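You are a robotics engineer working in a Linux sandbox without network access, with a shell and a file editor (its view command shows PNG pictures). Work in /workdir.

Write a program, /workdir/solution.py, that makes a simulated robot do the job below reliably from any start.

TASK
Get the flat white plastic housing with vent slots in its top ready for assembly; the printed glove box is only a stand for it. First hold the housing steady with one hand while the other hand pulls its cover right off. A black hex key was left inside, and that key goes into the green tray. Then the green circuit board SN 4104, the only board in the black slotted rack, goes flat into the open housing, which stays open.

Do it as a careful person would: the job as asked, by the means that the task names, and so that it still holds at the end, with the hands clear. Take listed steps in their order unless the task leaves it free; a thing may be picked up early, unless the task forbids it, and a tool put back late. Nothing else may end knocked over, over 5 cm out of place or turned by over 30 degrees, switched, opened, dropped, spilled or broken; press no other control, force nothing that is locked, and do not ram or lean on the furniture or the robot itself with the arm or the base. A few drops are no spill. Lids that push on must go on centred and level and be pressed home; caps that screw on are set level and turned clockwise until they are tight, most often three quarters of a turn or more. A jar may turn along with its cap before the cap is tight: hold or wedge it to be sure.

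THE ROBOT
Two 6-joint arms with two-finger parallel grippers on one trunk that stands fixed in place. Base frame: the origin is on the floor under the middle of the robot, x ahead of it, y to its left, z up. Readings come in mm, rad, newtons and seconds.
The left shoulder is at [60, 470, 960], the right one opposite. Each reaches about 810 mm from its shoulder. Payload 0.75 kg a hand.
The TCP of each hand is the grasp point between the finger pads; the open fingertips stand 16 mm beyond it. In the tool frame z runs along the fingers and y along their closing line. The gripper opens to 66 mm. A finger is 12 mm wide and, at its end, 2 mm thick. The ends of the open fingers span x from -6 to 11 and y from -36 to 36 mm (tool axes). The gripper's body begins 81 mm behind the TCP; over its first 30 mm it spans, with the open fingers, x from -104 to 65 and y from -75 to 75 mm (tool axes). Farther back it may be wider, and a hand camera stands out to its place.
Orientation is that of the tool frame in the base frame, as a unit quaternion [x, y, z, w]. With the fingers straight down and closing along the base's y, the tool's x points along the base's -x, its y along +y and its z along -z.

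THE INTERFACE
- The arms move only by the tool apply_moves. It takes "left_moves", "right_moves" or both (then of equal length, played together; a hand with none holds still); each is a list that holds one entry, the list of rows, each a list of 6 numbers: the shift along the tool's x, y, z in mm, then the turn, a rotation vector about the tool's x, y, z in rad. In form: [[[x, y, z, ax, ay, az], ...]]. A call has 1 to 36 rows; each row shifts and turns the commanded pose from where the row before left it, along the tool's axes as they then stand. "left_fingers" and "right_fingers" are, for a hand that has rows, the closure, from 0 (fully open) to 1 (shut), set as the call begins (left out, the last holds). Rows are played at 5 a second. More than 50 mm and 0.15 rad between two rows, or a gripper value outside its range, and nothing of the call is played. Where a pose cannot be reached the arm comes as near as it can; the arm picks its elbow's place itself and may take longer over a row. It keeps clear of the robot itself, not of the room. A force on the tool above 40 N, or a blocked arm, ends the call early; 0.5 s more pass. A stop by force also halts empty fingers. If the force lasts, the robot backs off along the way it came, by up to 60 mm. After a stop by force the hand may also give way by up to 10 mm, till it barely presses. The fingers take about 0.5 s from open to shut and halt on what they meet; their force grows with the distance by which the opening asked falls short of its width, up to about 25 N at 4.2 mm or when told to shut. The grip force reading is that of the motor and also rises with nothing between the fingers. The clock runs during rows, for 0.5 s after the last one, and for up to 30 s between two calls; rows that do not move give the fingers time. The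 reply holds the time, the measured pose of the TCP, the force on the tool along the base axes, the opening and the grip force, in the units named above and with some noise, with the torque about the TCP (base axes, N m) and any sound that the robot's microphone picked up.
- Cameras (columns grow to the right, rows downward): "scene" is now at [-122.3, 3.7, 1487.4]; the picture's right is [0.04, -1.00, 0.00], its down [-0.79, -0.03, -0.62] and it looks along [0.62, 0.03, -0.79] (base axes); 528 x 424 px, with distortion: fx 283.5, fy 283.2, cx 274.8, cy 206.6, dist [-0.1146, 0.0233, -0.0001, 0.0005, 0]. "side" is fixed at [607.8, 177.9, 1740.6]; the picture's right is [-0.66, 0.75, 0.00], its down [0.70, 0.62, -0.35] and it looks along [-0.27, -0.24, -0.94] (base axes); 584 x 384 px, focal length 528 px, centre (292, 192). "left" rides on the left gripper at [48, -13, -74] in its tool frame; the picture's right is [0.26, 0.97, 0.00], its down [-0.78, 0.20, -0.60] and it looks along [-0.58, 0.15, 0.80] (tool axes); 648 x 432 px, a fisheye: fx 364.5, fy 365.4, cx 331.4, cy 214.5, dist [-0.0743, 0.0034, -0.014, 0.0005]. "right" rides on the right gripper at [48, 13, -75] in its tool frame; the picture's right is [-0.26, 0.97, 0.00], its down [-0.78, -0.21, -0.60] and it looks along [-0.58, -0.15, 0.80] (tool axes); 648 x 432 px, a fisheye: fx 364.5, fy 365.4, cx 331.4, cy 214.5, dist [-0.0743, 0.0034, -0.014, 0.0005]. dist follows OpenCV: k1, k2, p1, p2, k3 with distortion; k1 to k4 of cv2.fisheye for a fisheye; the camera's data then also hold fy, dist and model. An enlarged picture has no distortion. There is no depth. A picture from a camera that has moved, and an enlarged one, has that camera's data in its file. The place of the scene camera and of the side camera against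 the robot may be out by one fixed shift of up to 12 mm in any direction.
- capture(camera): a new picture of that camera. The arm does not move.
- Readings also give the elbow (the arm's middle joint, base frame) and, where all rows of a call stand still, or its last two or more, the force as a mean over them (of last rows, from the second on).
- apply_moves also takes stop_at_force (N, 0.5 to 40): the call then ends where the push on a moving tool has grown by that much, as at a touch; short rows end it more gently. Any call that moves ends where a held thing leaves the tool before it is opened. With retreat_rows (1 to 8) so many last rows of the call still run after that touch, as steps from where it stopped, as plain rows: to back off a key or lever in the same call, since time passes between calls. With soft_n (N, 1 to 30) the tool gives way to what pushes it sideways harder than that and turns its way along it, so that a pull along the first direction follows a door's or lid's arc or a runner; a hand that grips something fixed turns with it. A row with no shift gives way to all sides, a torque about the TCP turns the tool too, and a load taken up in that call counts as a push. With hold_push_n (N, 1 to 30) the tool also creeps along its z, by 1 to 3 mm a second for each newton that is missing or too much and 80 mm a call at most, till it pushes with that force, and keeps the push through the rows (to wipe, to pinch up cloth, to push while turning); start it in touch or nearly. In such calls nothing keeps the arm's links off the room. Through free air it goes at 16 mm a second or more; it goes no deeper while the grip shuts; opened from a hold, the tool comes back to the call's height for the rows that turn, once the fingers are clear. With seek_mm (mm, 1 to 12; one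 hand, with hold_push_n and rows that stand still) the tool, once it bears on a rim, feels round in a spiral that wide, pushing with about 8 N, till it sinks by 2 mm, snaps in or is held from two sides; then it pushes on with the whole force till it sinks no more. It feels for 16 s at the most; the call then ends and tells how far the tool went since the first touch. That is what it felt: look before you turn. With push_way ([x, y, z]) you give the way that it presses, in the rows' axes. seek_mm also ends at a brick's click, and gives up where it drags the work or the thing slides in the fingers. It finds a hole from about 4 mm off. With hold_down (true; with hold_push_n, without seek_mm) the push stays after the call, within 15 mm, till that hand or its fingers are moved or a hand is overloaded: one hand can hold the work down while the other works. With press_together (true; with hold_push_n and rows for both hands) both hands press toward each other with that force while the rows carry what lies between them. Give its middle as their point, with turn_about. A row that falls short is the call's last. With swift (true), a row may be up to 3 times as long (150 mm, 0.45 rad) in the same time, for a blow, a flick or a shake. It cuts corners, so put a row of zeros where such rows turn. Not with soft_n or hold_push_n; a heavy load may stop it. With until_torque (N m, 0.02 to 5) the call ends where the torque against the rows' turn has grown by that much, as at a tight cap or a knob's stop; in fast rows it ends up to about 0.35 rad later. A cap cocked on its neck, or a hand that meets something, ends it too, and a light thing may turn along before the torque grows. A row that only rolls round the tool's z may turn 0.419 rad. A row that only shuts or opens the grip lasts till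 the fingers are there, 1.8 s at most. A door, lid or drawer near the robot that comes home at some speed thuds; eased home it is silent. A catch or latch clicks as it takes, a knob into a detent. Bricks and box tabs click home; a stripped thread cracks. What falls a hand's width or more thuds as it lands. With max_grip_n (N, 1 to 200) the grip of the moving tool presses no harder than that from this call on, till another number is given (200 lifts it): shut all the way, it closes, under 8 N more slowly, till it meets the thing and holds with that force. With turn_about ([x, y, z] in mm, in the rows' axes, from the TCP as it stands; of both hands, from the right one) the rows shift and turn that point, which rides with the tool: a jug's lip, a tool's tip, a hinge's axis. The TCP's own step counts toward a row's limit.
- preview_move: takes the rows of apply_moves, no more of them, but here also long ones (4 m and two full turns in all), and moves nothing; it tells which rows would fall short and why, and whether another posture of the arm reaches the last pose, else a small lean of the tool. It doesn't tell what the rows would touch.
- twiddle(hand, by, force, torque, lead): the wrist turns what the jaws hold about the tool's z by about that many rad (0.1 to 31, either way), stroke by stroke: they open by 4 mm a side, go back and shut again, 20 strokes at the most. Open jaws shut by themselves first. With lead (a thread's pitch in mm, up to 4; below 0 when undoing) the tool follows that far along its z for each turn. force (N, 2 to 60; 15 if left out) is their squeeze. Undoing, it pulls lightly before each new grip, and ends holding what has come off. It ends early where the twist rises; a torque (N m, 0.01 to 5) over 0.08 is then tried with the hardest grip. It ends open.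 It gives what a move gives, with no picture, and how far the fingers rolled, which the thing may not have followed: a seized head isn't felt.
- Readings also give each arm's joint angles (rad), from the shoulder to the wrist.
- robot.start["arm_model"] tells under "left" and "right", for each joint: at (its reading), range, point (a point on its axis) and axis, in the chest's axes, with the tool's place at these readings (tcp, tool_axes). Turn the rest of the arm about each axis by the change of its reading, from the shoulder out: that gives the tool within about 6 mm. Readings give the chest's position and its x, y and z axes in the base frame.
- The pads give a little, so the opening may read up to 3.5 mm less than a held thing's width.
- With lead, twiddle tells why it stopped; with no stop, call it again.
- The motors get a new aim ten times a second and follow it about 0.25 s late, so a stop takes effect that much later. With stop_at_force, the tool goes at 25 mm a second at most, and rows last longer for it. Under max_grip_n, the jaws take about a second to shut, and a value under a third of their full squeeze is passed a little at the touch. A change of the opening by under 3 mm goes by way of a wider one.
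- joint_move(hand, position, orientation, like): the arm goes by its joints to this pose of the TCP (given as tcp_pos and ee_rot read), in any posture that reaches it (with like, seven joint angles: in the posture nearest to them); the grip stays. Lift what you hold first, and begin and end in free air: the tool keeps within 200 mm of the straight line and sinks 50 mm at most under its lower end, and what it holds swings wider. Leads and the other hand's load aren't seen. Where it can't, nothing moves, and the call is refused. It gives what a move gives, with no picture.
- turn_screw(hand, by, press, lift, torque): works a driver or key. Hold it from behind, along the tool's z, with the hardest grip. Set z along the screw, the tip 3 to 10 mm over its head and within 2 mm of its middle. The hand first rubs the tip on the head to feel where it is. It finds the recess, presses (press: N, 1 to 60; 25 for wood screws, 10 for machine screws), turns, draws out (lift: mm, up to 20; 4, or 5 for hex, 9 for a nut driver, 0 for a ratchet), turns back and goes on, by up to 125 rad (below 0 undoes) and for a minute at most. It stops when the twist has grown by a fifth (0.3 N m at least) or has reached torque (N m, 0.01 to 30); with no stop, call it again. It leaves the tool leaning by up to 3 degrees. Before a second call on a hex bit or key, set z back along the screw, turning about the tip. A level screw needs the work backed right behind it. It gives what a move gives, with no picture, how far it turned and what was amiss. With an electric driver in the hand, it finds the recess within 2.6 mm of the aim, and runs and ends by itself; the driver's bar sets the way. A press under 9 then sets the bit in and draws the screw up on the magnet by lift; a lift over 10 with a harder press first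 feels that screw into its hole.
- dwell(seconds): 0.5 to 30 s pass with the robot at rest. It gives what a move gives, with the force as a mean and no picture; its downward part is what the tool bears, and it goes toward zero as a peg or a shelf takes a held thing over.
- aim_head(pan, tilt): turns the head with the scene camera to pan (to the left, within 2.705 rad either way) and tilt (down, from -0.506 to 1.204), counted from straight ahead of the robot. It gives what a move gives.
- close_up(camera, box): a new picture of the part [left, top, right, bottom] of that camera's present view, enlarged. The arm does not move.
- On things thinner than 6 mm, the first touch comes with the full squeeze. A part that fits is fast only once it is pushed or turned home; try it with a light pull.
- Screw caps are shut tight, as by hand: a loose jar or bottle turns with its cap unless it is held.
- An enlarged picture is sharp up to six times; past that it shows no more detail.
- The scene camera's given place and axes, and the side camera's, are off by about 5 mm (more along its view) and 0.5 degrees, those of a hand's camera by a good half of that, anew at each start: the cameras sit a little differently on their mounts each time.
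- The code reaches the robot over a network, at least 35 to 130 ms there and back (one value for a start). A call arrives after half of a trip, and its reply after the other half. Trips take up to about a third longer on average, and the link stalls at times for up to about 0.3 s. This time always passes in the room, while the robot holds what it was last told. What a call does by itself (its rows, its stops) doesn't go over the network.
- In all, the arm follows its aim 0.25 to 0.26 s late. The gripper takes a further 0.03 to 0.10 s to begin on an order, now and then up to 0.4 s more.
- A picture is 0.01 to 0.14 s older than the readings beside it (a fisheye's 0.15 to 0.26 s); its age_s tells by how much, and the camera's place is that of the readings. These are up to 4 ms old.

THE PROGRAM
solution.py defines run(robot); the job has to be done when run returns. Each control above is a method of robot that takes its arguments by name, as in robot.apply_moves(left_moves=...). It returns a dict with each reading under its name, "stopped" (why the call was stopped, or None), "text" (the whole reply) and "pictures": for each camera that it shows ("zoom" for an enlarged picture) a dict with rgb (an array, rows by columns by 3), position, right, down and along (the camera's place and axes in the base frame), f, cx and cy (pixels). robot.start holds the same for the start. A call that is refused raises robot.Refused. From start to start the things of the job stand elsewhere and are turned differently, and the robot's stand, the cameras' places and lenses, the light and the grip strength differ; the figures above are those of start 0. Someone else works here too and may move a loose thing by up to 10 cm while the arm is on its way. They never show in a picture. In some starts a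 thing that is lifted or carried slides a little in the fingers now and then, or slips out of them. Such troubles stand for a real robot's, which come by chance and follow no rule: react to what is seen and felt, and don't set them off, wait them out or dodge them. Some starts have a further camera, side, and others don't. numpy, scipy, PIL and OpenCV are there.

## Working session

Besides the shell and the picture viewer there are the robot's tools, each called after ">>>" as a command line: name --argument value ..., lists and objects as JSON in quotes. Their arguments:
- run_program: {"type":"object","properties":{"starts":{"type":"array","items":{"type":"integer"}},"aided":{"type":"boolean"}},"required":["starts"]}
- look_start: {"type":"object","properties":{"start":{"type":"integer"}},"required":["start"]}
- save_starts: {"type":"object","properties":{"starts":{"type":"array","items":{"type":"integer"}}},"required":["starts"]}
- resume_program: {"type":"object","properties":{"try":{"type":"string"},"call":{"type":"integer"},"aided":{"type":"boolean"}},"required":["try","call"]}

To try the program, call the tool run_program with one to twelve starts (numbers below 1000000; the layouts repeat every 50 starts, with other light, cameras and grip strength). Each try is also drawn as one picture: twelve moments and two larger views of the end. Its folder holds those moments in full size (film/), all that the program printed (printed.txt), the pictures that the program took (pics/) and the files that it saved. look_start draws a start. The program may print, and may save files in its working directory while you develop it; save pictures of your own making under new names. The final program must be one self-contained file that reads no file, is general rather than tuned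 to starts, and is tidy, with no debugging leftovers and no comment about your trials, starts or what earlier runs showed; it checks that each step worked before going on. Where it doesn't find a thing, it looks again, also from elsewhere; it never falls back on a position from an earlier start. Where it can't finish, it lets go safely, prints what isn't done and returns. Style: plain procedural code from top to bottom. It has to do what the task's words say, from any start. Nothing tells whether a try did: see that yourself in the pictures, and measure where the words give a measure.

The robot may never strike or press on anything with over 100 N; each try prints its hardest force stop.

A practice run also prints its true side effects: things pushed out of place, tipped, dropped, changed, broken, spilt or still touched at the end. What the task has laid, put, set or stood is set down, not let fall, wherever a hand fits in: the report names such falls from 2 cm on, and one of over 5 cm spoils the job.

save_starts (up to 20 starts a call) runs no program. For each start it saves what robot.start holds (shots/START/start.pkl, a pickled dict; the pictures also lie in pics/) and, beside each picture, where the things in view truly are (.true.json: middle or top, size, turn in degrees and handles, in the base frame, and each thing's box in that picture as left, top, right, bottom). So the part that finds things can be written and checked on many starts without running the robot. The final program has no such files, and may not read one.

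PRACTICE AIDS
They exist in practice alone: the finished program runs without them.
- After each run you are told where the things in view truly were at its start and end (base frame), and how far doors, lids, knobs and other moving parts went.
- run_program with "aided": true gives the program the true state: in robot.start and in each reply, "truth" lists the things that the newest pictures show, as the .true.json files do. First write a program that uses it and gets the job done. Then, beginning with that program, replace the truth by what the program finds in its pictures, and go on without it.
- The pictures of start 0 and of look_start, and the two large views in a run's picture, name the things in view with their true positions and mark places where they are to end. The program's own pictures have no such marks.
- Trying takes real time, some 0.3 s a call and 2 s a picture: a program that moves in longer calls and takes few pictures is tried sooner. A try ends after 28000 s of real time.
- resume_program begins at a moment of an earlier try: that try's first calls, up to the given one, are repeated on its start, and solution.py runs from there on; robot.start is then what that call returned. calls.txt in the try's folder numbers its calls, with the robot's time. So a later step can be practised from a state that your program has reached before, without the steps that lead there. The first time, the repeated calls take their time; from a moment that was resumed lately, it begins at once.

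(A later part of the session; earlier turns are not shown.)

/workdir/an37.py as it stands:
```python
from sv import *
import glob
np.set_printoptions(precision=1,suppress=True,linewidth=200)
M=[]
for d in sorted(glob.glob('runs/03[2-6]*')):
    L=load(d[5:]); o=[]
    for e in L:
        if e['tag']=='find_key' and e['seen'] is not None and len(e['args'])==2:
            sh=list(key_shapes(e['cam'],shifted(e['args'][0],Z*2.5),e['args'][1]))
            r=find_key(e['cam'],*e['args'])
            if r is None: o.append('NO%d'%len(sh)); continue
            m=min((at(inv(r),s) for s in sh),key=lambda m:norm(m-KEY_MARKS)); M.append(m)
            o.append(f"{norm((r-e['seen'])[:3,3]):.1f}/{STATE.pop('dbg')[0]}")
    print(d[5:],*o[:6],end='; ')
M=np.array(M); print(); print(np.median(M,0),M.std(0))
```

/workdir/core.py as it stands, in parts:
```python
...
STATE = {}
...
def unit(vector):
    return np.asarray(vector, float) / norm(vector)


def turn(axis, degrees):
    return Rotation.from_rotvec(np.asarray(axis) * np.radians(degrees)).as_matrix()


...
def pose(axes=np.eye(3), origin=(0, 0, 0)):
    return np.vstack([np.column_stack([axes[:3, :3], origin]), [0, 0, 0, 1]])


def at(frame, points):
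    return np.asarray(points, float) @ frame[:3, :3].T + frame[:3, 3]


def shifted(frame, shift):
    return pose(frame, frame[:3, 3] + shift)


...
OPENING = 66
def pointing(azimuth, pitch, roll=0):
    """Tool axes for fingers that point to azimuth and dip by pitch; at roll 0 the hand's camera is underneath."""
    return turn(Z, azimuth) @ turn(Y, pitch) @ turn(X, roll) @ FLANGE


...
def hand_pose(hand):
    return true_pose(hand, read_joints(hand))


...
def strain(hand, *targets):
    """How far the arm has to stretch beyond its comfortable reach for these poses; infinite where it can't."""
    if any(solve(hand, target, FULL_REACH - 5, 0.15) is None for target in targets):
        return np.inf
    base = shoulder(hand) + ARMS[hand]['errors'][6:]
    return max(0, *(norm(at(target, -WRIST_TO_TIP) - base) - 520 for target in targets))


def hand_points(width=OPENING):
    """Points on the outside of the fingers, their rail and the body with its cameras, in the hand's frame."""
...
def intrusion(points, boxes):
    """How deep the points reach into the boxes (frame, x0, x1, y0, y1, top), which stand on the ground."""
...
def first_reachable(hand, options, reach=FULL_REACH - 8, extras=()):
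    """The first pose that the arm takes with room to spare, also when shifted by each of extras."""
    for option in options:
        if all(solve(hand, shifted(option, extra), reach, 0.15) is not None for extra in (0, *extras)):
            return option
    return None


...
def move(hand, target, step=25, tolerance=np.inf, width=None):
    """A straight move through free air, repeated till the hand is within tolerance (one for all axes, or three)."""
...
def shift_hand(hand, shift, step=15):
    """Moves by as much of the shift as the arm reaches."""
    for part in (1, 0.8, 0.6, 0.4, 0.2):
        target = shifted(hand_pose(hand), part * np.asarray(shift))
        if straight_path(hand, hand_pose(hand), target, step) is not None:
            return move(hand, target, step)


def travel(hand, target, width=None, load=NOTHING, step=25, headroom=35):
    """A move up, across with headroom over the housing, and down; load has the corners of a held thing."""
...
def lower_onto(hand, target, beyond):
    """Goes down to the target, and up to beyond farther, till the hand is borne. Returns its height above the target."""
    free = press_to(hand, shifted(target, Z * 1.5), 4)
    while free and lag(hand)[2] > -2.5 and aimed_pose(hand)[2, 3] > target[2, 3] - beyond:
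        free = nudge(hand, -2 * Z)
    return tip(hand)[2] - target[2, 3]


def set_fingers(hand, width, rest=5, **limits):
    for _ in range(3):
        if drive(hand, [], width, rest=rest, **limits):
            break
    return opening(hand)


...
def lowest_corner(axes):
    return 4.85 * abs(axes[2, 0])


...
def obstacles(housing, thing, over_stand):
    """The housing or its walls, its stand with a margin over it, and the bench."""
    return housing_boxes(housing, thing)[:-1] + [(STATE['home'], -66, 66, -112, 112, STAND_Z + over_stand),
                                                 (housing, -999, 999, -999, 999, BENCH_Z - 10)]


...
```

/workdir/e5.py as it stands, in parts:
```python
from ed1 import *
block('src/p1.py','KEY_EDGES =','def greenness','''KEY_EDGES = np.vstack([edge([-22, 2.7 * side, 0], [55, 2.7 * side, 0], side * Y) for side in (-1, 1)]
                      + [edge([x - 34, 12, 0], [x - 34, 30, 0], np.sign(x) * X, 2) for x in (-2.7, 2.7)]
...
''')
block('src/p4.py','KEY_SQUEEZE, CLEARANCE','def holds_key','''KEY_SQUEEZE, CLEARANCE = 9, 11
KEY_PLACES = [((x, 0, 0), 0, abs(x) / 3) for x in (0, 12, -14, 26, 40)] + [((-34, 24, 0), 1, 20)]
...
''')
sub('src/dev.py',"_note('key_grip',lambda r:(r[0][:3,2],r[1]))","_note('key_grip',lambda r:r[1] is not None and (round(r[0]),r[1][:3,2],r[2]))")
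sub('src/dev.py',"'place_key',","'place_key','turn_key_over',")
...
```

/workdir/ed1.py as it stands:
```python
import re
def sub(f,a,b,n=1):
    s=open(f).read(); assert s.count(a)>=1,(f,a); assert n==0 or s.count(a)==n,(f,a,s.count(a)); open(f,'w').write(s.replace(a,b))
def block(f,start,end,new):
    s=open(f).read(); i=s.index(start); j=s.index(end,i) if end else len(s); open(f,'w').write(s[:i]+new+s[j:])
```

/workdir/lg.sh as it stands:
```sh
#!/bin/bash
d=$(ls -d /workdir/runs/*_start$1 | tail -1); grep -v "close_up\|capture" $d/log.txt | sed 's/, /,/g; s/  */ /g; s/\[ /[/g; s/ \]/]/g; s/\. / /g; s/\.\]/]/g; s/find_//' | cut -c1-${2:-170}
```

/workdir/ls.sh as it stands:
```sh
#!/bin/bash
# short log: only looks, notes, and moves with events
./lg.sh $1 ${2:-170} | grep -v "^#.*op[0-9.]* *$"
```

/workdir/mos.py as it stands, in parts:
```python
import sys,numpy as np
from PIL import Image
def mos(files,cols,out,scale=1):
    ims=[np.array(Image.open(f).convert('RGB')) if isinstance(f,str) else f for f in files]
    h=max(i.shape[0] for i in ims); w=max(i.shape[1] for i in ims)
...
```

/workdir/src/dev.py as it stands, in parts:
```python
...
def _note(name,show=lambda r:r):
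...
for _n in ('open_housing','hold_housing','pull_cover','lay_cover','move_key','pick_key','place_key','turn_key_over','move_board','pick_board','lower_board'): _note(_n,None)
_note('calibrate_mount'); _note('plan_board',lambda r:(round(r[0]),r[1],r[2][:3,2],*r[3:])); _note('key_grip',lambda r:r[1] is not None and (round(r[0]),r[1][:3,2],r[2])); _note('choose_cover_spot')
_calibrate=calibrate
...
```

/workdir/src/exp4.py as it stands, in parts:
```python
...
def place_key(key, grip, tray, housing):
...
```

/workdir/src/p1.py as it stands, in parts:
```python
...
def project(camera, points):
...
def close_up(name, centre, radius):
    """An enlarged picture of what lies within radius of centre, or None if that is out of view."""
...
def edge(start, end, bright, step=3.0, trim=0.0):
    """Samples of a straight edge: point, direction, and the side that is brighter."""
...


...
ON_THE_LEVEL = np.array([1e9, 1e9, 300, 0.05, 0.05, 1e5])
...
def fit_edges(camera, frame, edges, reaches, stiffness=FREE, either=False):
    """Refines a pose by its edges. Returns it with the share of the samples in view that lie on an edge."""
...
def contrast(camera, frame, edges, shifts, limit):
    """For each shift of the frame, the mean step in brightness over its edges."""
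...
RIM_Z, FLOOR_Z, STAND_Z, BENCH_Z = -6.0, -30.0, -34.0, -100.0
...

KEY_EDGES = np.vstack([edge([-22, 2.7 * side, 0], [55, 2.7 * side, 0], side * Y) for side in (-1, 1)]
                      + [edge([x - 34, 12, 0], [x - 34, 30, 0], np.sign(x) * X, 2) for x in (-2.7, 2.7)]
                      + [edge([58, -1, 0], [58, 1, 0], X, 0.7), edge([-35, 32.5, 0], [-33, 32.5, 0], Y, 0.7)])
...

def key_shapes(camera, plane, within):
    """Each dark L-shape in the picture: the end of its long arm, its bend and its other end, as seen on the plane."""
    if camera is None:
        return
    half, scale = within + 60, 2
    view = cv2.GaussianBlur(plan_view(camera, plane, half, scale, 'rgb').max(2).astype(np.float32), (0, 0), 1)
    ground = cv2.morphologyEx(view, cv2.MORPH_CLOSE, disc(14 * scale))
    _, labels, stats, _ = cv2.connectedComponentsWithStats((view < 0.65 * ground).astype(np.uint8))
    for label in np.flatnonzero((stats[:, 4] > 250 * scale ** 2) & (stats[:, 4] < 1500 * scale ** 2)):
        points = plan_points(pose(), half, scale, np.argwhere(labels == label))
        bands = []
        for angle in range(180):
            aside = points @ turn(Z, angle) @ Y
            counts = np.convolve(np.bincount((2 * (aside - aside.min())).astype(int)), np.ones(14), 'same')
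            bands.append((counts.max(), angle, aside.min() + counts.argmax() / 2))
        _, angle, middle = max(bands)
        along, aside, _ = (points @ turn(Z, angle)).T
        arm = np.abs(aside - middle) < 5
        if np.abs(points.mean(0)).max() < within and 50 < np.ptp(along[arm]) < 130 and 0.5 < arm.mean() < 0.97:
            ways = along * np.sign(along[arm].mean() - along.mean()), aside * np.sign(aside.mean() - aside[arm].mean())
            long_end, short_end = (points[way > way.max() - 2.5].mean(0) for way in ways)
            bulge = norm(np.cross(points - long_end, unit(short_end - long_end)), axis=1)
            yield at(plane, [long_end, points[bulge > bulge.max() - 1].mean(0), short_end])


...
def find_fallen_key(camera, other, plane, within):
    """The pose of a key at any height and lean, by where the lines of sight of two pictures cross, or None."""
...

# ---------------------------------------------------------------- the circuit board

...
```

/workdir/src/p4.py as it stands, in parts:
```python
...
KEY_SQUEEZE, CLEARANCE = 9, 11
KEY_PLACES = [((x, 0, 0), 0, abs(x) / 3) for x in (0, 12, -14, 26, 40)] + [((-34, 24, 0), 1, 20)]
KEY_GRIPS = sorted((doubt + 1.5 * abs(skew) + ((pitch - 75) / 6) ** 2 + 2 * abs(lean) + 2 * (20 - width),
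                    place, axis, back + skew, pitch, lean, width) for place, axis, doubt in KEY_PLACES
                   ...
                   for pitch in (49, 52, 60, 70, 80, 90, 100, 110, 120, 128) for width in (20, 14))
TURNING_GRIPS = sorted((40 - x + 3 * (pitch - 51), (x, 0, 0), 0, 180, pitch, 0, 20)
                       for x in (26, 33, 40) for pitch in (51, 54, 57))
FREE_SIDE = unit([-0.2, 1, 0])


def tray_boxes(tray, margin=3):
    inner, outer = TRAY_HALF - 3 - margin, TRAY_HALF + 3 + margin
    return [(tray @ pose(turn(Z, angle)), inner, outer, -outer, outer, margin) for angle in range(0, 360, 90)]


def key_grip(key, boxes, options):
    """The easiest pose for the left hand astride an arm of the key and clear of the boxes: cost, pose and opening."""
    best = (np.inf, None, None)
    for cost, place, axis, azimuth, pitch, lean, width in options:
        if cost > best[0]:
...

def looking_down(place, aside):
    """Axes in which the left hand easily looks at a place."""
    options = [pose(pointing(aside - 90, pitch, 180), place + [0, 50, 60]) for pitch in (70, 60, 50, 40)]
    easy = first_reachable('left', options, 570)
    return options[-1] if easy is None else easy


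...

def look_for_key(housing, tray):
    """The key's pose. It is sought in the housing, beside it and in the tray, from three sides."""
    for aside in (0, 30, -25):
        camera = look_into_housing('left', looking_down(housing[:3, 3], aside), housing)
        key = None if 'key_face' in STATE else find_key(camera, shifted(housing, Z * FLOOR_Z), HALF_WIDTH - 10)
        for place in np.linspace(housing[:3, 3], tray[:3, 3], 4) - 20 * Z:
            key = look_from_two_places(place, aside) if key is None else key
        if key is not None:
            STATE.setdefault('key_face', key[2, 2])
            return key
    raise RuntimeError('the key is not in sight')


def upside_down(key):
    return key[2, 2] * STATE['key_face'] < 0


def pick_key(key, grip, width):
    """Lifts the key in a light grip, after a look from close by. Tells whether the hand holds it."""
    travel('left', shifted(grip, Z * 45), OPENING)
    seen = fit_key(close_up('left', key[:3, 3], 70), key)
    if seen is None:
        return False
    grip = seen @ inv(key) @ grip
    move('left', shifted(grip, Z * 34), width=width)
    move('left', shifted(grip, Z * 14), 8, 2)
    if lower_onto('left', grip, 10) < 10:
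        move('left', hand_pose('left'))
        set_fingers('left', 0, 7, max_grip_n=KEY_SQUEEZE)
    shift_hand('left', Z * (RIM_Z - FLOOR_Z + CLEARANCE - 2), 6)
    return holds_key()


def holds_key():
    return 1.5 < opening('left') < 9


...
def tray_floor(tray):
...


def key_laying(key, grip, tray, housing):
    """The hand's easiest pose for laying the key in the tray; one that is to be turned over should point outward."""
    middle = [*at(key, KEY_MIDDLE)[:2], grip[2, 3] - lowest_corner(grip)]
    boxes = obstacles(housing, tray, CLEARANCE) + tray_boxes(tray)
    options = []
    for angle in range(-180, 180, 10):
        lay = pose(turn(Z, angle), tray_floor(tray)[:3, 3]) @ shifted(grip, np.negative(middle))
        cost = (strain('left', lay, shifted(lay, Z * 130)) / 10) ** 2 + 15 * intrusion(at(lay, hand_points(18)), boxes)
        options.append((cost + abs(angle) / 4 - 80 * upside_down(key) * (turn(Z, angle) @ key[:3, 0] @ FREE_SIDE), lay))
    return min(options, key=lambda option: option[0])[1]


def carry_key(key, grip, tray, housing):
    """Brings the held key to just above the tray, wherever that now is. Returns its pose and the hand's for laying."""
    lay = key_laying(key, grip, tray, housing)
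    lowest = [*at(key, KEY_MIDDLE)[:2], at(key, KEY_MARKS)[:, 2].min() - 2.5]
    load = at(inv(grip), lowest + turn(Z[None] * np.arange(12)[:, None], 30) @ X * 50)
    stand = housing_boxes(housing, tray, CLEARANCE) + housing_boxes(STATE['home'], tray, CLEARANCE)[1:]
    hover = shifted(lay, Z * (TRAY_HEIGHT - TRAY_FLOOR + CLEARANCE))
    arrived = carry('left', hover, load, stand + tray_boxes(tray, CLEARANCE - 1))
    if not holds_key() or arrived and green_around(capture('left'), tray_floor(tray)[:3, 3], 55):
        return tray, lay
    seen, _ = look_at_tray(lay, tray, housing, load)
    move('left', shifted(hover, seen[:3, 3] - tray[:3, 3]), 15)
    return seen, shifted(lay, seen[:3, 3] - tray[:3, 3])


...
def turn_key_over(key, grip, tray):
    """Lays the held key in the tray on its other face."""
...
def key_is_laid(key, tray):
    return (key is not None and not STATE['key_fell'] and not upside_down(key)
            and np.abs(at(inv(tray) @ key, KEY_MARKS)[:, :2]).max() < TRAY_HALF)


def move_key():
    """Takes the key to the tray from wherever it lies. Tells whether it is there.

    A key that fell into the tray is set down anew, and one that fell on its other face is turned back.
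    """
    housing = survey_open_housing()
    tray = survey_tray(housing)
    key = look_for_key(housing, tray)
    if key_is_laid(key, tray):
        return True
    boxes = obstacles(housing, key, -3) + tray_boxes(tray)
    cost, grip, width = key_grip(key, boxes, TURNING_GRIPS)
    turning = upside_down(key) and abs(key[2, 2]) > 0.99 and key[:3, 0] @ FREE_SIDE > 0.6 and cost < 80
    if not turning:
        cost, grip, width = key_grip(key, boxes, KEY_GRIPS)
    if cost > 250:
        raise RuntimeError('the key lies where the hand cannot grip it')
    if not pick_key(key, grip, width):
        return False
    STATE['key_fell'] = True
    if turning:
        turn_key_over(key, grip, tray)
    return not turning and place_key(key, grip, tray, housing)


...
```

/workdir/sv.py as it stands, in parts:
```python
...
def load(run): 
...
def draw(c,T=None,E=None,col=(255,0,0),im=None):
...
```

```bash
cd /workdir && ./ls.sh 23 150 | sed -n '/DROP/,$p' | grep -v "rim \|calibrate\|rim_close\| tray \[" | head -90
```

```text
Trouble? DROP 164 
== move_key
 22 fallen_key None 
 23 fallen_key None 
 24 fallen_key None 
 marks [322.5 280.3 803.4 358.7 201.7 822.3 376.5 204.8 815]
 25 fit_key [347 229.9 817.1] h116.1 t152.4 (0.81,55,143) 
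 26 fallen_key [347 229.9 817.1] h116.1 t152.4 
 = key_grip False
 = key_grip (1,array([0.1,-0.2,-1]),20)
== pick_key
 27 fit_key [345.3 232.5 817.1] h116.4 t152.4 (0.55,40,140) 
#170 270s l n0 [345 233 808] lag[0.1 -0.3 -0.2] d332 F7 op1.9 T[334,274,812]/122/0 K[336,230,805]/-63/88 
#171 272s l n6 [346 234 842] lag[-0.1 -1.5 -0.4] d338 F11 op2.1 K[336,231,838]/-62/88 
== place_key
#172 273s l n3 [337 273 853] lag[0.1 -1 -0.8] d313 F16 op2.1 K[327,270,850]/-63/88 
 28 green_around True ((0.47),(0.999)) 
#174 276s l n6 [336 271 823] lag[1.1 0.6 -1.2] d305 F7 op2.1 K[327,269,820]/-63/89 
#175 277s lP n4 [336 272 811] lag[0.6 0.3 -1.3] d303 F9 op2.1 K[327,268,808]/-63/89 
#178 280s l n1 [336 272 809] lag[0.4 -0.5 0.6] d302 F13 op1.4 K[326,268,808]/-63/91 
#179 282s l n0 [337 272 809] lag[-0.4 -0.7 -0.3] d302 F14 op18.3 K[328,269,807]/-55/114 
#180 284s l n7 [335 273 867] lag[2.3 -1.5 1.9] d316 F11 op18.3 K[325,268,806]/-48/180 
 30 fit_key [353.2 276.1 809.7] h131.1 t0.0 (1.0,74,172) 
 31 key [353.2 276.1 809.7] h131.1 t0.0 
== move_key
 35 fallen_key None 
 36 fallen_key None 
 37 fallen_key None 
 marks [314.1 320 805.3 373 255.4 806.6 350.5 229.3 805.5]
 38 fit_key [352.6 276 805.8] h131.3 t0.0 (0.9,63,153) 
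 39 fallen_key [352.6 276 805.8] h131.3 t0.0 
 = key_grip False
 = key_grip (1,array([-0.2, 0.3,-0.9]),20)
== pick_key
 40 fit_key [352.3 276.2 805.8] h131.3 t0.0 (0.7,57,155) 
#221 350s l n0 [352 276 809] lag[-0.1 -0 -0.4] d422 F7 op5.6 T[329,270,812]/122/0 
#222 352s l n6 [351 277 841] lag[1 -0.3 0.4] d425 F11 op5.6 K[325,269,839]/-48/180 
== place_key
#223 353s l n1 [358 286 842] lag[1 -0.6 -0.3] d425 F13 op5.6 K[331,278,839]/-48/180 
 41 green_around True ((0.49),(1.0)) 
#225 354s l n4 [357 285 823] lag[1.7 -0.4 -0.2] d422 F6 op5.6 K[330,278,821]/-48/180 
#226 356s lP n4 [359 284 812] lag[-0.9 1.1 -1.3] d421 F5 op5.6 K[332,277,809]/-48/180 
#227 357s lP n1 [358 286 809] lag[0.3 -0.6 -0.7] d420 F7 op5.6 K[331,278,807]/-48/180 
#229 359s l n1 [358 286 811] lag[-0.4 0.3 -1.3] d420 F14 op5.6 K[332,278,809]/-48/180 
#230 361s l n0 [358 285 812] lag[-0 0.9 -1.9] d420 F7 op18.5 K[332,278,806]/-48/180 
 43 fit_key [360.5 285 809.7] h131.8 t0.0 (1.0,56,145) 
 44 key [360.5 285 809.7] h131.8 t0.0 
== move_key
 48 fallen_key None 
 49 fallen_key None 
 50 fallen_key None 
 51 fallen_key None 
 53 fallen_key None 
 54 fallen_key None 
 55 fallen_key None 
 56 fallen_key None 
 58 fallen_key None 
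 59 fallen_key None 
 marks [322 329.9 807.4 382.2 266.3 804.6 359.7 240.1 804.6]
 60 fit_key [361.2 286.9 805.5] h131.9 t0.0 (0.94,59,154) 
 61 fallen_key [361.2 286.9 805.5] h131.9 t0.0 
 = key_grip False
 = key_grip (1,array([-0.2, 0.3,-0.9]),20)
== pick_key
 62 fit_key [360.4 286.8 805.5] h131.8 t0.0 (0.79,50,140) 
#303 463s l n0 [362 285 809] lag[-0.3 0.5 -0.1] d420 F7 op5.1 T[325,265,812]/122/0 
#304 465s l n6 [360 285 842] lag[1.9 -0.3 0.4] d424 F10 op5.1 K[331,278,839]/-47/180 
== place_key
#305 466s l n1 [356 281 843] lag[-1 -0.1 -1] d424 F12 op5.1 K[327,274,840]/-47/179 
 63 green_around True ((0.49),(1.0)) 
#307 468s l n4 [354 281 824] lag[0.6 0 -0.9] d419 F6 op5.1 K[325,274,821]/-47/180 
#308 470s lP n4 [355 279 811] lag[-0.3 2.1 -0.4] d419 F6 op5.1 K[326,272,808]/-47/180 
#312 475s l n0 [355 278 810] lag[-0.6 0.9 0] d419 F12 op18.1 K[326,270,806]/-47/180 
 65 fit_key [356 278.1 809.7] h132.7 t0.0 (1.0,59,153) 
 66 key [356 278.1 809.7] h132.7 t0.0 
== move_key
 70 fallen_key None 
 71 fallen_key None 
 72 fallen_key None 
 73 fallen_key None 
 75 fallen_key None 
 76 fallen_key None 
 77 fallen_key None 
 78 fallen_key None 
 80 fallen_key None 
 81 fallen_key None 
 marks [315 322.6 807.5 376.1 260 804.8 354.2 233.5 804.1]
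 82 fit_key [355 280.2 805.5] h132.7 t0.0 (0.92,58,156) 
 83 fallen_key [355 280.2 805.5] h132.7 t0.0 
 = key_grip False
```

```bash
cd /workdir && cat > an38.py <<'E'
from sv import *
ims=[]
for a in sys.argv[3:]:
    run,idx=a.split(':'); L=load(run)
    for i in idx.split(','):
        e=L[int(i)]; T=e.get('seen'); 
        if T is None and e['tag']=='fit_key': T=e['args'][0]
        ims.append(draw(e['cam'],T,KEY_EDGES))
        if e['tag']=='find_fallen_key' and e['args'][0] is not None: ims.append(e['args'][0]['rgb'])
mos(ims,int(sys.argv[1]),'a.png',float(sys.argv[2]))
E
python3 an38.py 4 0.55 037_start27:16,18,24 037_start23:50,51,55,56 
```

```text
(no output)
```

View /workdir/a.png

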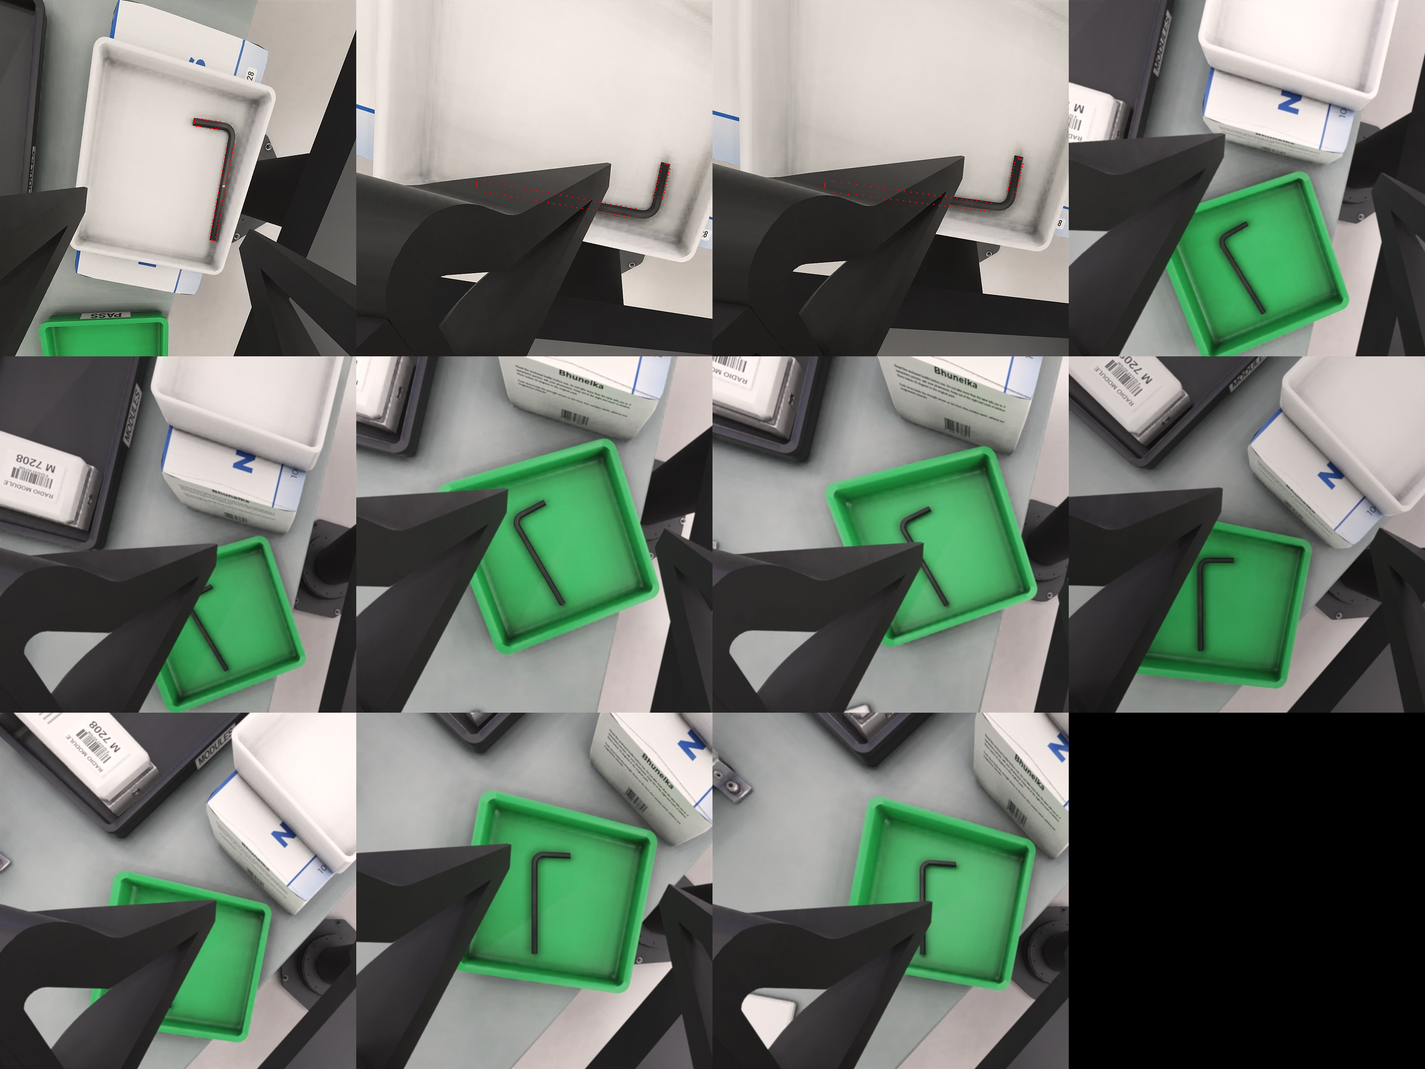

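```bash
cd /workdir && ./ls.sh 30 150 | sed -n '/DROP/,$p' | grep -v "rim \|calibrate\|rim_close\| tray \[\|fallen_key None\|green_ar\|= key_grip False" | awk '/^#/{ if ($0 !~ /K\[/) next; sub(/lag\[[^]]*\] d[0-9]* /,"") } {print}' | head -150
```

```text
Trouble? DROP 90 
== move_key
 marks [431.2 259.2 819.9 434.4 178.4 835.8 419.7 164.2 813.6]
 23 fit_key [432.6 204 831.1] h93.3 t58.5 (0.65,46,135) 
 24 fallen_key [432.6 204 831.1] h93.3 t58.5 
 = key_grip (0,array([0 ,-0.6,-0.8]),20)
 = key_grip (1,array([-0 , 0.2,-1]),20)
== pick_key
 25 fit_key [435.1 204.6 831.1] h93.3 t58.5 (0.46,60,147) 
#164 262s l n0 [435 204 820] F8 op3.6 K[427,218,806]/-87/117 
#165 264s l n6 [436 203 851] F9 op3.6 K[429,217,838]/-87/118 
== place_key
#166 266s l n4 [422 255 877] F20 op3.6 K[415,269,864]/-87/117 
#168 268s l n8 [421 255 830] F6 op3.6 K[413,269,816]/-87/117 
#169 270s lP n4 [422 255 819] F8 op2.9 K[412,268,807]/-86/128 
#170 271s lP n1 [422 255 816] F7 op3.1 K[410,269,807]/-86/137 
#171 272s lP n1 [422 255 816] F10 op3.1 K[409,270,809]/-86/143 
#172 273s l n1 [421 255 817] F14 op3.1 K[407,270,810]/-86/143 
#173 274s l n0 [420 255 818] F13 op17.7 K[400,270,806]/-82/180 
 28 fit_key [417.1 254.8 817.4] h98.0 t0.0 (1.0,82,176) 
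 29 key [417.1 254.8 817.4] h98.0 t0.0 
== move_key
 marks [407.6 311.2 817.4 421.4 226.1 814.1 388.2 216.1 814.8]
 35 fit_key [415.4 254.4 815.4] h97.9 t0.0 (0.93,65,173) 
 36 fallen_key [415.4 254.4 815.4] h97.9 t0.0 
 = key_grip (14,array([0.1,-0.6,-0.8]),20)
== pick_key
#202 316s l n4 [412 280 862] F7 op65.8 K[429,280,806]/-84/180 
 37 fit_key None (0.0,232,231) 
== move_key
 marks [438.9 322 819.8 450.7 237.1 807.9 416.6 226.9 816.3]
 43 fit_key [444.5 265.4 812.4] h96.7 t16.4 (0.8,58,139) 
 44 fallen_key [444.5 265.4 812.4] h96.7 t16.4 
 = key_grip (66,array([0.1,-0.6,-0.8]),20)
 = key_grip (1,array([-0 , 0.2,-1]),20)
== pick_key
 45 fit_key None (0.57,141,85) 
== move_key
 marks [430.4 298.4 919.2 451.8 234.7 813.5 418.3 225.8 813.6]
 marks [439.1 319.6 821.4 450.3 234.5 818.7 417.1 225.9 818.3]
 61 fit_key [444.9 263.1 819.5] h96.2 t0.0 (0.95,58,158) 
 62 fallen_key [444.9 263.1 819.5] h96.2 t0.0 
 = key_grip (57,array([0.1,-0.5,-0.8]),20)
== pick_key
 63 fit_key [448.1 265.1 819.5] h96.4 t0.0 (0.78,90,203) 
#302 458s l n6 [447 290 854] F10 op4.6 K[431,281,835]/-83/172 
== turn_key_over
#303 460s l n7 [447 290 949] F10 op4.6 K[432,282,930]/-83/172 
Trouble: the left hand has lost what it held.
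#305 468s l n15 [230 559 1120] F8 op0.3 T[408,269,812]/-15/0 K[382,306,806]/17/0 
== move_key
 marks [339.6 270.6 818.8 424.1 295.3 816.2 419 330.3 815.5]
 70 fit_key [395.6 288 816.8] h-162.8 t180.0 (0.94,98,203) 
 71 fallen_key [395.6 288 816.8] h-162.8 t180.0 
 = key_grip (82,array([0.6, 0.2,-0.8]),20)
 = key_grip (1,array([-0.3,-0.1,-0.9]),20)
== pick_key
 72 fit_key [397.3 289.5 816.8] h-162.6 t180.0 (0.94,80,191) 
#340 514s l n0 [397 291 818] F15 op5.0 T[406,275,812]/-15/0 K[381,308,807]/17/0 
#341 516s l n6 [398 293 851] F10 op5.0 K[381,309,839]/17/1 
== place_key
#342 518s l n4 [429 254 848] F17 op5.0 K[413,271,836]/17/1 
#344 519s l n3 [429 255 831] F6 op5.0 K[414,272,819]/17/1 
#345 521s lP n4 [429 255 818] F8 op5.0 K[413,272,807]/17/0 
#348 524s l n1 [427 257 819] F11 op5.0 K[412,274,807]/16/1 
 75 fit_key [426.3 257.1 817.4] h-163.6 t180.0 (0.99,93,215) 
 76 key [426.3 257.1 817.4] h-163.6 t180.0 
Done drop 6 [412.0,274.0,806.0] 0 -0.9999999999977117
== move_key
 marks [371 239.8 815.3 455.9 262.6 811.3 441.2 290.4 878.1]
 marks [371.3 238.7 815.4 455.7 261.4 812.9 450.8 295.4 813.9]
 88 fit_key [427.2 254.8 814] h-163.7 t180.0 (0.9,96,225) 
 89 fallen_key [427.2 254.8 814] h-163.7 t180.0 
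 = key_grip (45,array([0.6, 0.2,-0.8]),20)
 = key_grip (1,array([-0.3,-0.1,-0.9]),20)
== pick_key
 90 fit_key [424.8 256.2 814] h-163.4 t180.0 (0.82,86,214) 
#409 607s l n0 [425 258 818] F6 op5.4 T[404,281,812]/-15/0 K[411,277,807]/16/1 
#410 610s l n6 [424 260 850] F8 op0.2 K[415,237,817]/16/138 
Trouble: the left hand has lost what it held.
== move_key
 marks [367.2 228.7 818.5 452.1 252.6 813.3 461.8 228.8 837.4]
 97 fit_key [422.1 243.5 816.2] h-164.7 t43.6 (0.99,68,203) 
 98 fallen_key [422.1 243.5 816.2] h-164.7 t43.6 
Done flip 2 [415.0,237.0,817.0] 138 0.9999999999977117
== move_key
 marks [366.8 228.1 816.4 451.8 252.3 812.7 462.2 228.5 836.3]
 105 fit_key [422.4 243.5 815] h-164.4 t42.6 (0.94,68,210) 
 106 fallen_key [422.4 243.5 815] h-164.4 t42.6 
 = key_grip (78,array([0.6, 0.2,-0.8]),20)
 = key_grip (1,array([-0.3,-0.1,-0.9]),20)
== pick_key
 107 fit_key None (0.56,133,49) 
== move_key
 marks [366.9 228.1 817.7 450.8 252.9 817.7 461.9 228.6 837.1]
 114 fit_key [422.5 243.7 818.1] h-164.3 t36.4 (0.95,71,214) 
 115 fallen_key [422.5 243.7 818.1] h-164.3 t36.4 
 = key_grip (79,array([0.6, 0.2,-0.8]),20)
 = key_grip (1,array([-0.3,-0.1,-0.9]),20)
== pick_key
 116 fit_key None (0.68,131,133) 
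== move_key
 marks [366.9 228.5 816.9 450.9 253.1 815.6 461.7 228.9 837.3]
 123 fit_key [422.4 243.8 816.8] h-164.5 t39.7 (0.9,66,197) 
 124 fallen_key [422.4 243.8 816.8] h-164.5 t39.7 
 = key_grip (83,array([0.6, 0.2,-0.8]),20)
 = key_grip (1,array([-0.3,-0.1,-0.9]),20)
== pick_key
 125 fit_key None (0.65,107,118) 
== move_key
 marks [367.2 228.4 817.7 451.7 253 815.4 462.4 228.5 836.1]
 132 fit_key [422.9 243.7 816.9] h-164.6 t38.1 (0.89,69,208) 
 133 fallen_key [422.9 243.7 816.9] h-164.6 t38.1 
 = key_grip (83,array([0.5, 0.1,-0.8]),20)
 = key_grip (1,array([-0.3,-0.1,-0.9]),20)
== pick_key
 134 fit_key None (0.69,116,116) 
== move_key
 marks [366.9 228 816.6 451.4 252.7 813.6 462.3 228.5 836.5]
 141 fit_key [422.8 243.4 815.6] h-164.5 t41.1 (0.89,69,204) 
 142 fallen_key [422.8 243.4 815.6] h-164.5 t41.1 
 = key_grip (80,array([0.6, 0.2,-0.8]),20)
 = key_grip (1,array([-0.3,-0.1,-0.9]),20)
== pick_key
 143 fit_key None (0.63,82,103) 
== move_key
 marks [367 228.2 816.8 451.8 252.9 814.4 461.6 229.2 838.4]
 150 fit_key [422.4 243.8 816.3] h-164.1 t43.4 (0.93,67,206) 
 151 fallen_key [422.4 243.8 816.3] h-164.1 t43.4 
 = key_grip (78,array([0.6, 0.2,-0.8]),20)
 = key_grip (1,array([-0.3,-0.1,-0.9]),20)
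== pick_key
 152 fit_key [421.6 246.4 816.3] h-164.4 t43.4 (0.71,69,119) 
#628 909s l n0 [422 247 817] F11 op4.6 K[412,237,813]/17/156 
#629 911s l n6 [421 247 849] F9 op4.6 K[412,237,844]/17/155 
== place_key
#630 912s l n3 [421 248 922] F9 op4.6 K[413,238,917]/17/156 
#631 916s l n15 [417 121 921] F14 op4.7 K[435,119,915]/102/153 
#632 917s l n1 [419 120 908] F8 op4.7 K[436,117,904]/102/152 
#633 918s l n0 [418 120 905] F5 op19.8 K[476,163,815]/176/54 
Trouble? DROP 75 
== move_key
 marks [521.9 161 814.8 436.2 167.7 811.7 429.7 146.8 837.1]
 163 fit_key [465.4 164.6 813.4] h-2.8 t129.6 (0.55,60,122) 
 164 fallen_key [465.4 164.6 813.4] h-2.8 t129.6 
 = key_grip (80,array([-0.2,-0.2,-1]),20)
== pick_key
 165 fit_key None (0.63,80,46) 
Not done drop 7 [476.0,163.0,815.0] 54 0.9999999999977117
real time 1094.8097212314606
```

```bash
cd /workdir && python3 an38.py 4 0.55 037_start30:25,37,43,45,107,116,152,165
```

```text
(no output)
```

View /workdir/a.png

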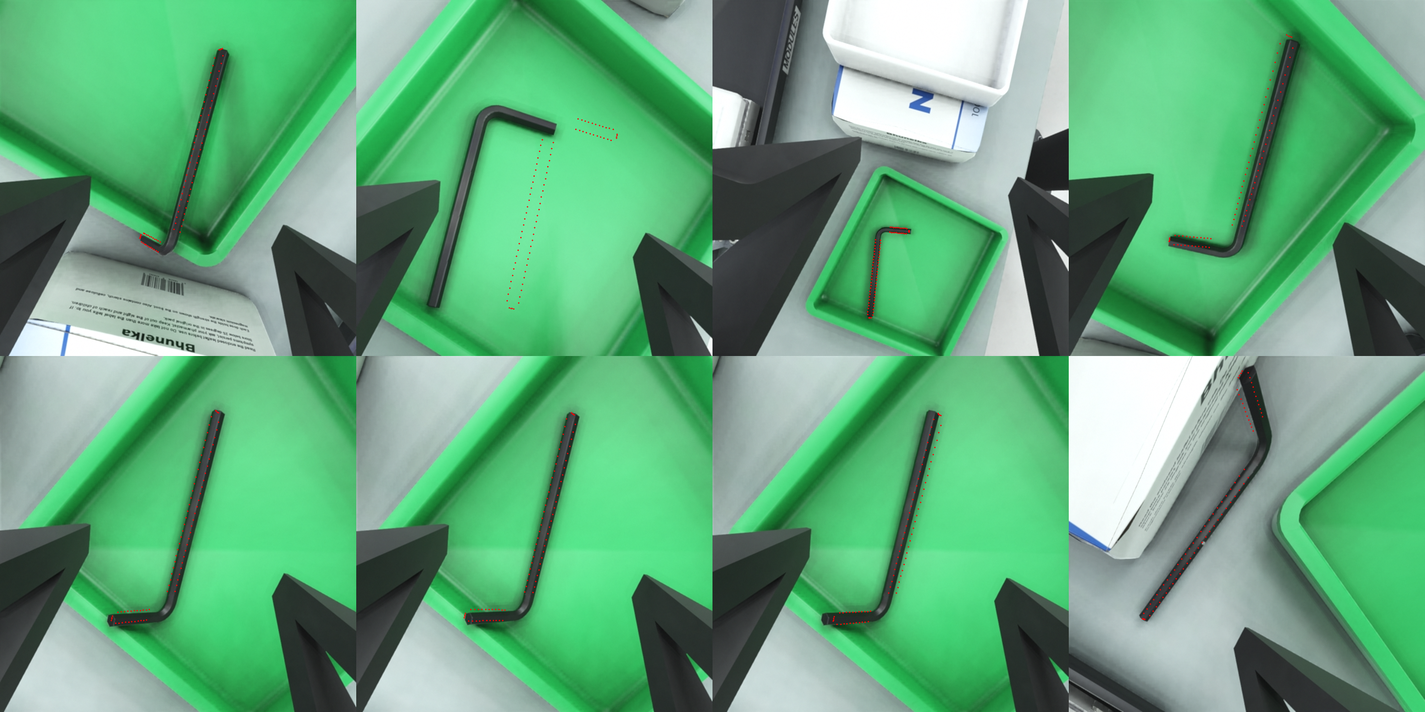

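```bash
cd /workdir && cat > e6.py <<'E'
from ed1 import *
block('src/p1.py','KEY_EDGES =','def key_shapes','''KEY_ARMS = np.array([[[-22, 0, 0], [55, 0, 0]], [[-34, 12, 0], [-34, 30, 0]]])
KEY_ENDS = np.vstack([edge([58, -1, 0], [58, 1, 0], X, 0.7), edge([-35, 32.5, 0], [-33, 32.5, 0], Y, 0.7)])
KEY_MARKS = np.array([[57, 0, 0], [-29.2, -1.5, 0], [-34, 32, 0]])
KEY_MIDDLE = np.array([10.5, 15, 0])


def fit_key(camera, guess):
    """The key's pose within some mm of the guess, at the same height and lean, or None."""
    if camera is None:
        return None
    eye = at(inv(guess), camera['pose'][:3, 3])
    across = [unit(np.cross(end - start, eye - start)) for start, end in KEY_ARMS]
    edges = np.vstack([KEY_ENDS] + [edge(*(arm + 2.7 * side * way), side * way, step)
                                    for arm, way, step in zip(KEY_ARMS, across, (3, 2)) for side in (-1, 1)])
    camera = dict(camera, grey=camera['rgb'].max(2).astype(np.float32))
    shifts = np.array(list(product(range(-8, 9), range(-8, 9), [0.0])))
    key = shifted(guess, shifts[contrast(camera, guess, edges, shifts, 40).argmax()])
    key, share = fit_edges(camera, key, edges, (4, 3, 2, 1.5), ON_THE_LEVEL)
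    lines = (at(key, np.linspace(*KEY_ARMS[0], 15) + aside * across[0]) for aside in (0, -7, 7))
    body, *sides = (np.median(map_coordinates(camera['grey'], project(camera, line).T[::-1], order=1))
                    for line in lines)
    STATE['dbg'] = round(share, 2), round(float(body)), round(float(min(sides)))
    return key if share > 0.45 and min(sides) > 1.3 * body + 10 else None


''')
block('src/p4.py','KEY_GRIPS = sorted','def tray_boxes','''TURNING_GRIPS = sorted((40 - x + 3 * (pitch - 51), (x, 0, 0), 0, 180, pitch, 0, 20)
                       for x in (26, 33, 40) for pitch in (51, 54, 57))


def key_grips(upright):
    """The ways to grip the key, the surest first. An upright hand is free to turn it round."""
    return sorted((doubt + 1.5 * abs(skew) + 2 * abs(lean) + 2 * (20 - width)
                   + (abs(pitch - 90) if upright else ((pitch - 75) / 6) ** 2),
                   place, axis, back + skew, pitch, lean, width) for place, axis, doubt in KEY_PLACES
                  for back in (0, 180) for skew in (0, 10, -10, 20, -20) for lean in (0, 10, -10)
                  for pitch in (49, 52, 60, 70, 80, 90, 100, 110, 120, 128) for width in (20, 14))


''')
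block('src/p4.py','def looking_down','def look_for_key','''def lies_flat(key):
    return abs(key[2, 2]) > 0.99


def upside_down(key):
    return key[2, 2] * STATE['key_face'] < 0


def turning_grip(key, boxes):
    """A low grip from the left on a key that is to be turned over and lies ready for that, or None."""
    cost, *grip = key_grip(key, boxes, TURNING_GRIPS)
    return grip if upside_down(key) and lies_flat(key) and key[1, 0] > 0.6 and cost < 45 else None


def looking_down(place, aside):
    """Axes in which the left hand easily looks at a place."""
    options = [pose(pointing(aside - 90, pitch, 180), place + [0, 50, 60]) for pitch in (70, 60, 50, 40)]
    easy = first_reachable('left', options, 570)
    return options[-1] if easy is None else easy


def look_from_two_places(place, aside):
    """The pose of a key near the place, however it lies, or None."""
    axes = [pointing(aside - 90, pitch, 180) for pitch in (70, 60, 50, 42, 35)]
    options = [pose(each, place + each @ [36, -52, -back]) for each in axes for back in (180, 150)]
    view = first_reachable('left', options, extras=[axes[0] @ Y * 65])
    if view is None:
        return None
    travel('left', view, OPENING)
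    camera = close_up('left', place, 135)
    shift_hand('left', view[:3, 1] * 65)
    return find_fallen_key(camera, close_up('left', place, 135), pose(origin=place), 85)


''')
block('src/p4.py','''def upside_down(key):
    return key[2, 2] * STATE['key_face'] < 0


def pick_key''','def holds_key','''def pick_key(key, grip, width):
    """Lifts the key in a light grip, after a look from close by. Tells whether the hand holds it."""
    centring = grip[:3, 1] * at(inv(grip) @ key, KEY_ARMS[0].mean(0))[1]
    travel('left', shifted(grip, Z * 45 + centring), OPENING)
    seen = fit_key(close_up('left', key[:3, 3], 70), key)
    if seen is None:
        return False
    STATE['key_fell'] = True
    grip = seen @ inv(key) @ grip
    move('left', shifted(grip, Z * 34), width=width)
    move('left', shifted(grip, Z * 14), 8, 2)
    if lower_onto('left', grip, 10) < 10:
        move('left', hand_pose('left'))
        set_fingers('left', 0, 7, max_grip_n=KEY_SQUEEZE)
    shift_hand('left', Z * (RIM_Z - FLOOR_Z + CLEARANCE - 2), 6)
    return holds_key()


''')
block('src/p4.py','def key_laying','def carry_key','''def key_laying(key, grip, tray, housing):
    """The hand's easiest pose for laying the key in the tray, ready for turning it over where that is due."""
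    middle = np.append(at(key, KEY_MIDDLE)[:2], grip[2, 3] - lowest_corner(grip))
    boxes, options = obstacles(housing, tray, CLEARANCE) + tray_boxes(tray), []
    for angle in range(-180, 180, 10):
        laid = pose(turn(Z, angle), tray_floor(tray)[:3, 3]) @ pose(origin=-middle)
        cost = (strain('left', laid @ grip, shifted(laid @ grip, Z * 130)) / 10) ** 2 + abs(angle) / 4
        cost += 15 * intrusion(at(laid @ grip, hand_points(18)), boxes)
        cost -= 40 * upside_down(key) * (laid @ key)[1, 0] + 60 * bool(turning_grip(laid @ key, boxes))
        options.append((cost, laid @ grip))
    return min(options, key=lambda option: option[0])[1]


''')
sub('src/p4.py',"""    return (key is not None and not STATE['key_fell'] and not upside_down(key)
""","""    return (key is not None and not STATE['key_fell'] and lies_flat(key) and not upside_down(key)
""")
block('src/p4.py','''    cost, grip, width = key_grip(key, boxes, TURNING_GRIPS)
    turning''','# ---------------------------------------------------------------- the circuit board','''    low_grip = turning_grip(key, boxes)
    if low_grip is not None:
        if pick_key(key, *low_grip):
            turn_key_over(key, low_grip[0], tray)
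        return False
    cost, grip, width = key_grip(key, boxes, key_grips(upside_down(key)))
    if cost > 250:
        raise RuntimeError('the key lies where the hand cannot grip it')
    return pick_key(key, grip, width) and place_key(key, grip, tray, housing)


''')
sub('src/dev.py',"_note('key_grip',lambda r:r[1] is not None and (round(r[0]),r[1][:3,2],r[2]));","")
open('src/dev.py','a').write('''_pick_key=pick_key
def pick_key(key,grip,width):
    print('  = grip',at(inv(key),grip[:3,3]),grip[:3,2],width); return _pick_key(key,grip,width)
''')
E
python3 e6.py; sed -i 's/^_note(.calibrate_mount.); \(.*\)  *_note(.choose/_note("calibrate_mount"); \1 _note('"'"'choose/' src/dev.py; ./mk.sh exp4.py; sed -i 's/KEY_EDGES/KE/' an38.py; sed -i 's/^ims=\[\]/ims=[]; KE=np.vstack([np.linspace(*a,15) for a in KEY_ARMS]+[KEY_MARKS])/' an38.py; python3 an37.py | cut -c1-1500; python3 - <<'E'
from sv import *
L=load('037_start30')
for i in (25,45,63,107,116,125,134,143,152,165):
    e=L[i]; r=fit_key(e['cam'],*e['args']); print(i,r is not None,STATE.pop('dbg'),None if r is None else (r-e['args'][0])[:3,3].round(1))
E
```

```text
032_start51 0.0/0.92 0.1/1.0; 032_start68 0.0/0.94 0.2/1.0; 032_start72 0.0/0.9 0.1/1.0; 032_start79 0.0/0.9; 032_start82 0.0/0.92 0.1/1.0; 032_start87 0.0/0.95 0.0/0.95; 032_start94 0.0/0.92; 032_start98 0.0/0.95 0.1/0.99; 033_start12 0.2/0.87 0.3/0.98; 033_start25 0.0/0.93 0.3/0.95; 033_start42 0.1/0.94 0.3/0.98; 033_start51 0.0/0.95 0.1/1.0; 033_start7 0.0/0.93 0.2/1.0; 033_start79 0.1/0.94 0.0/0.99; 033_start94 0.0/0.92 0.1/1.0; 033_start98 0.0/0.95 0.1/0.99; 034_start1; 034_start20; 034_start22; 034_start37; 034_start48; 034_start9; 035_start15; 035_start20; 035_start22; 035_start33; 035_start44; 035_start9; 036_start105 0.2/0.85 0.2/0.98; 036_start108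 0.0/0.93 0.0/0.95; 036_start109 0.0/0.95 0.1/0.99; 036_start110 0.1/0.95 0.1/1.0; 036_start111 0.0/0.95 0.1/0.98; 036_start113 0.0/0.95 0.1/0.88 0.1/0.86 0.1/0.82 0.1/0.87 0.1/0.82; 036_start115 0.0/0.92 0.1/0.99; 036_start116 0.1/0.82 0.6/0.79 0.2/1.0; 036_start117 0.0/0.95 0.2/0.92; 036_start119 0.1/0.95 0.2/0.96; 036_start120 0.0/0.92 0.0/0.99; 036_start121 0.0/0.9 0.2/1.0; 
[[ 57.    0.1   0. ]
 [-29.2  -1.5   0. ]
 [-33.8  32.1   0. ]] [[1.4 0.2 0. ]
 [0.4 0.3 0. ]
 [0.7 1.6 0. ]]
25 True (0.85, 56, 172) [2.  1.1 0. ]
45 True (0.74, 57, 136) [ 2.7 -0.4  0. ]
63 True (0.77, 88, 195) [ 3.4  0.7 -0. ]
107 True (0.81, 72, 201) [0.5 1.2 0. ]
116 True (0.85, 73, 206) [0.8 0.6 0. ]
125 True (0.79, 71, 200) [0.9 0.6 0. ]
134 True (0.83, 68, 187) [0.9 1.2 0. ]
143 True (0.86, 67, 184) [0.5 1.  0. ]
152 True (0.81, 72, 202) [ 0.4  0.4 -0. ]
165 True (0.79, 73, 145) [-1.2  0.5  0. ]
```

```bash
cd /workdir && python3 - <<'E'
from ed1 import *
sub('src/p4.py','''    cost, *grip = key_grip(key, boxes, TURNING_GRIPS)
    return grip if upside_down(key) and lies_flat(key) and key[1, 0] > 0.6 and cost < 45 else None
''','''    ready = upside_down(key) and lies_flat(key) and key[1, 0] > 0.6
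    cost, *grip = key_grip(key, boxes, TURNING_GRIPS if ready else ())
    return grip if cost < 45 else None
''')
E
./mk.sh exp4.py; cat > lk.sh <<'E'
#!/bin/bash
./ls.sh $1 150 | sed -n '/== move_key/,$p' | grep -v "rim \|calibrate\|rim_close\| tray \[\|fallen_key None\|green_ar\|marks\|== pick_key\|== place_key" | awk '/^#/{ if ($0 !~ /[KTH]\[|STOP|heard/) next; sub(/lag\[[^]]*\] d[0-9]* /,"") } {print}'
E
chmod +x lk.sh
```

```text
(no output)
```

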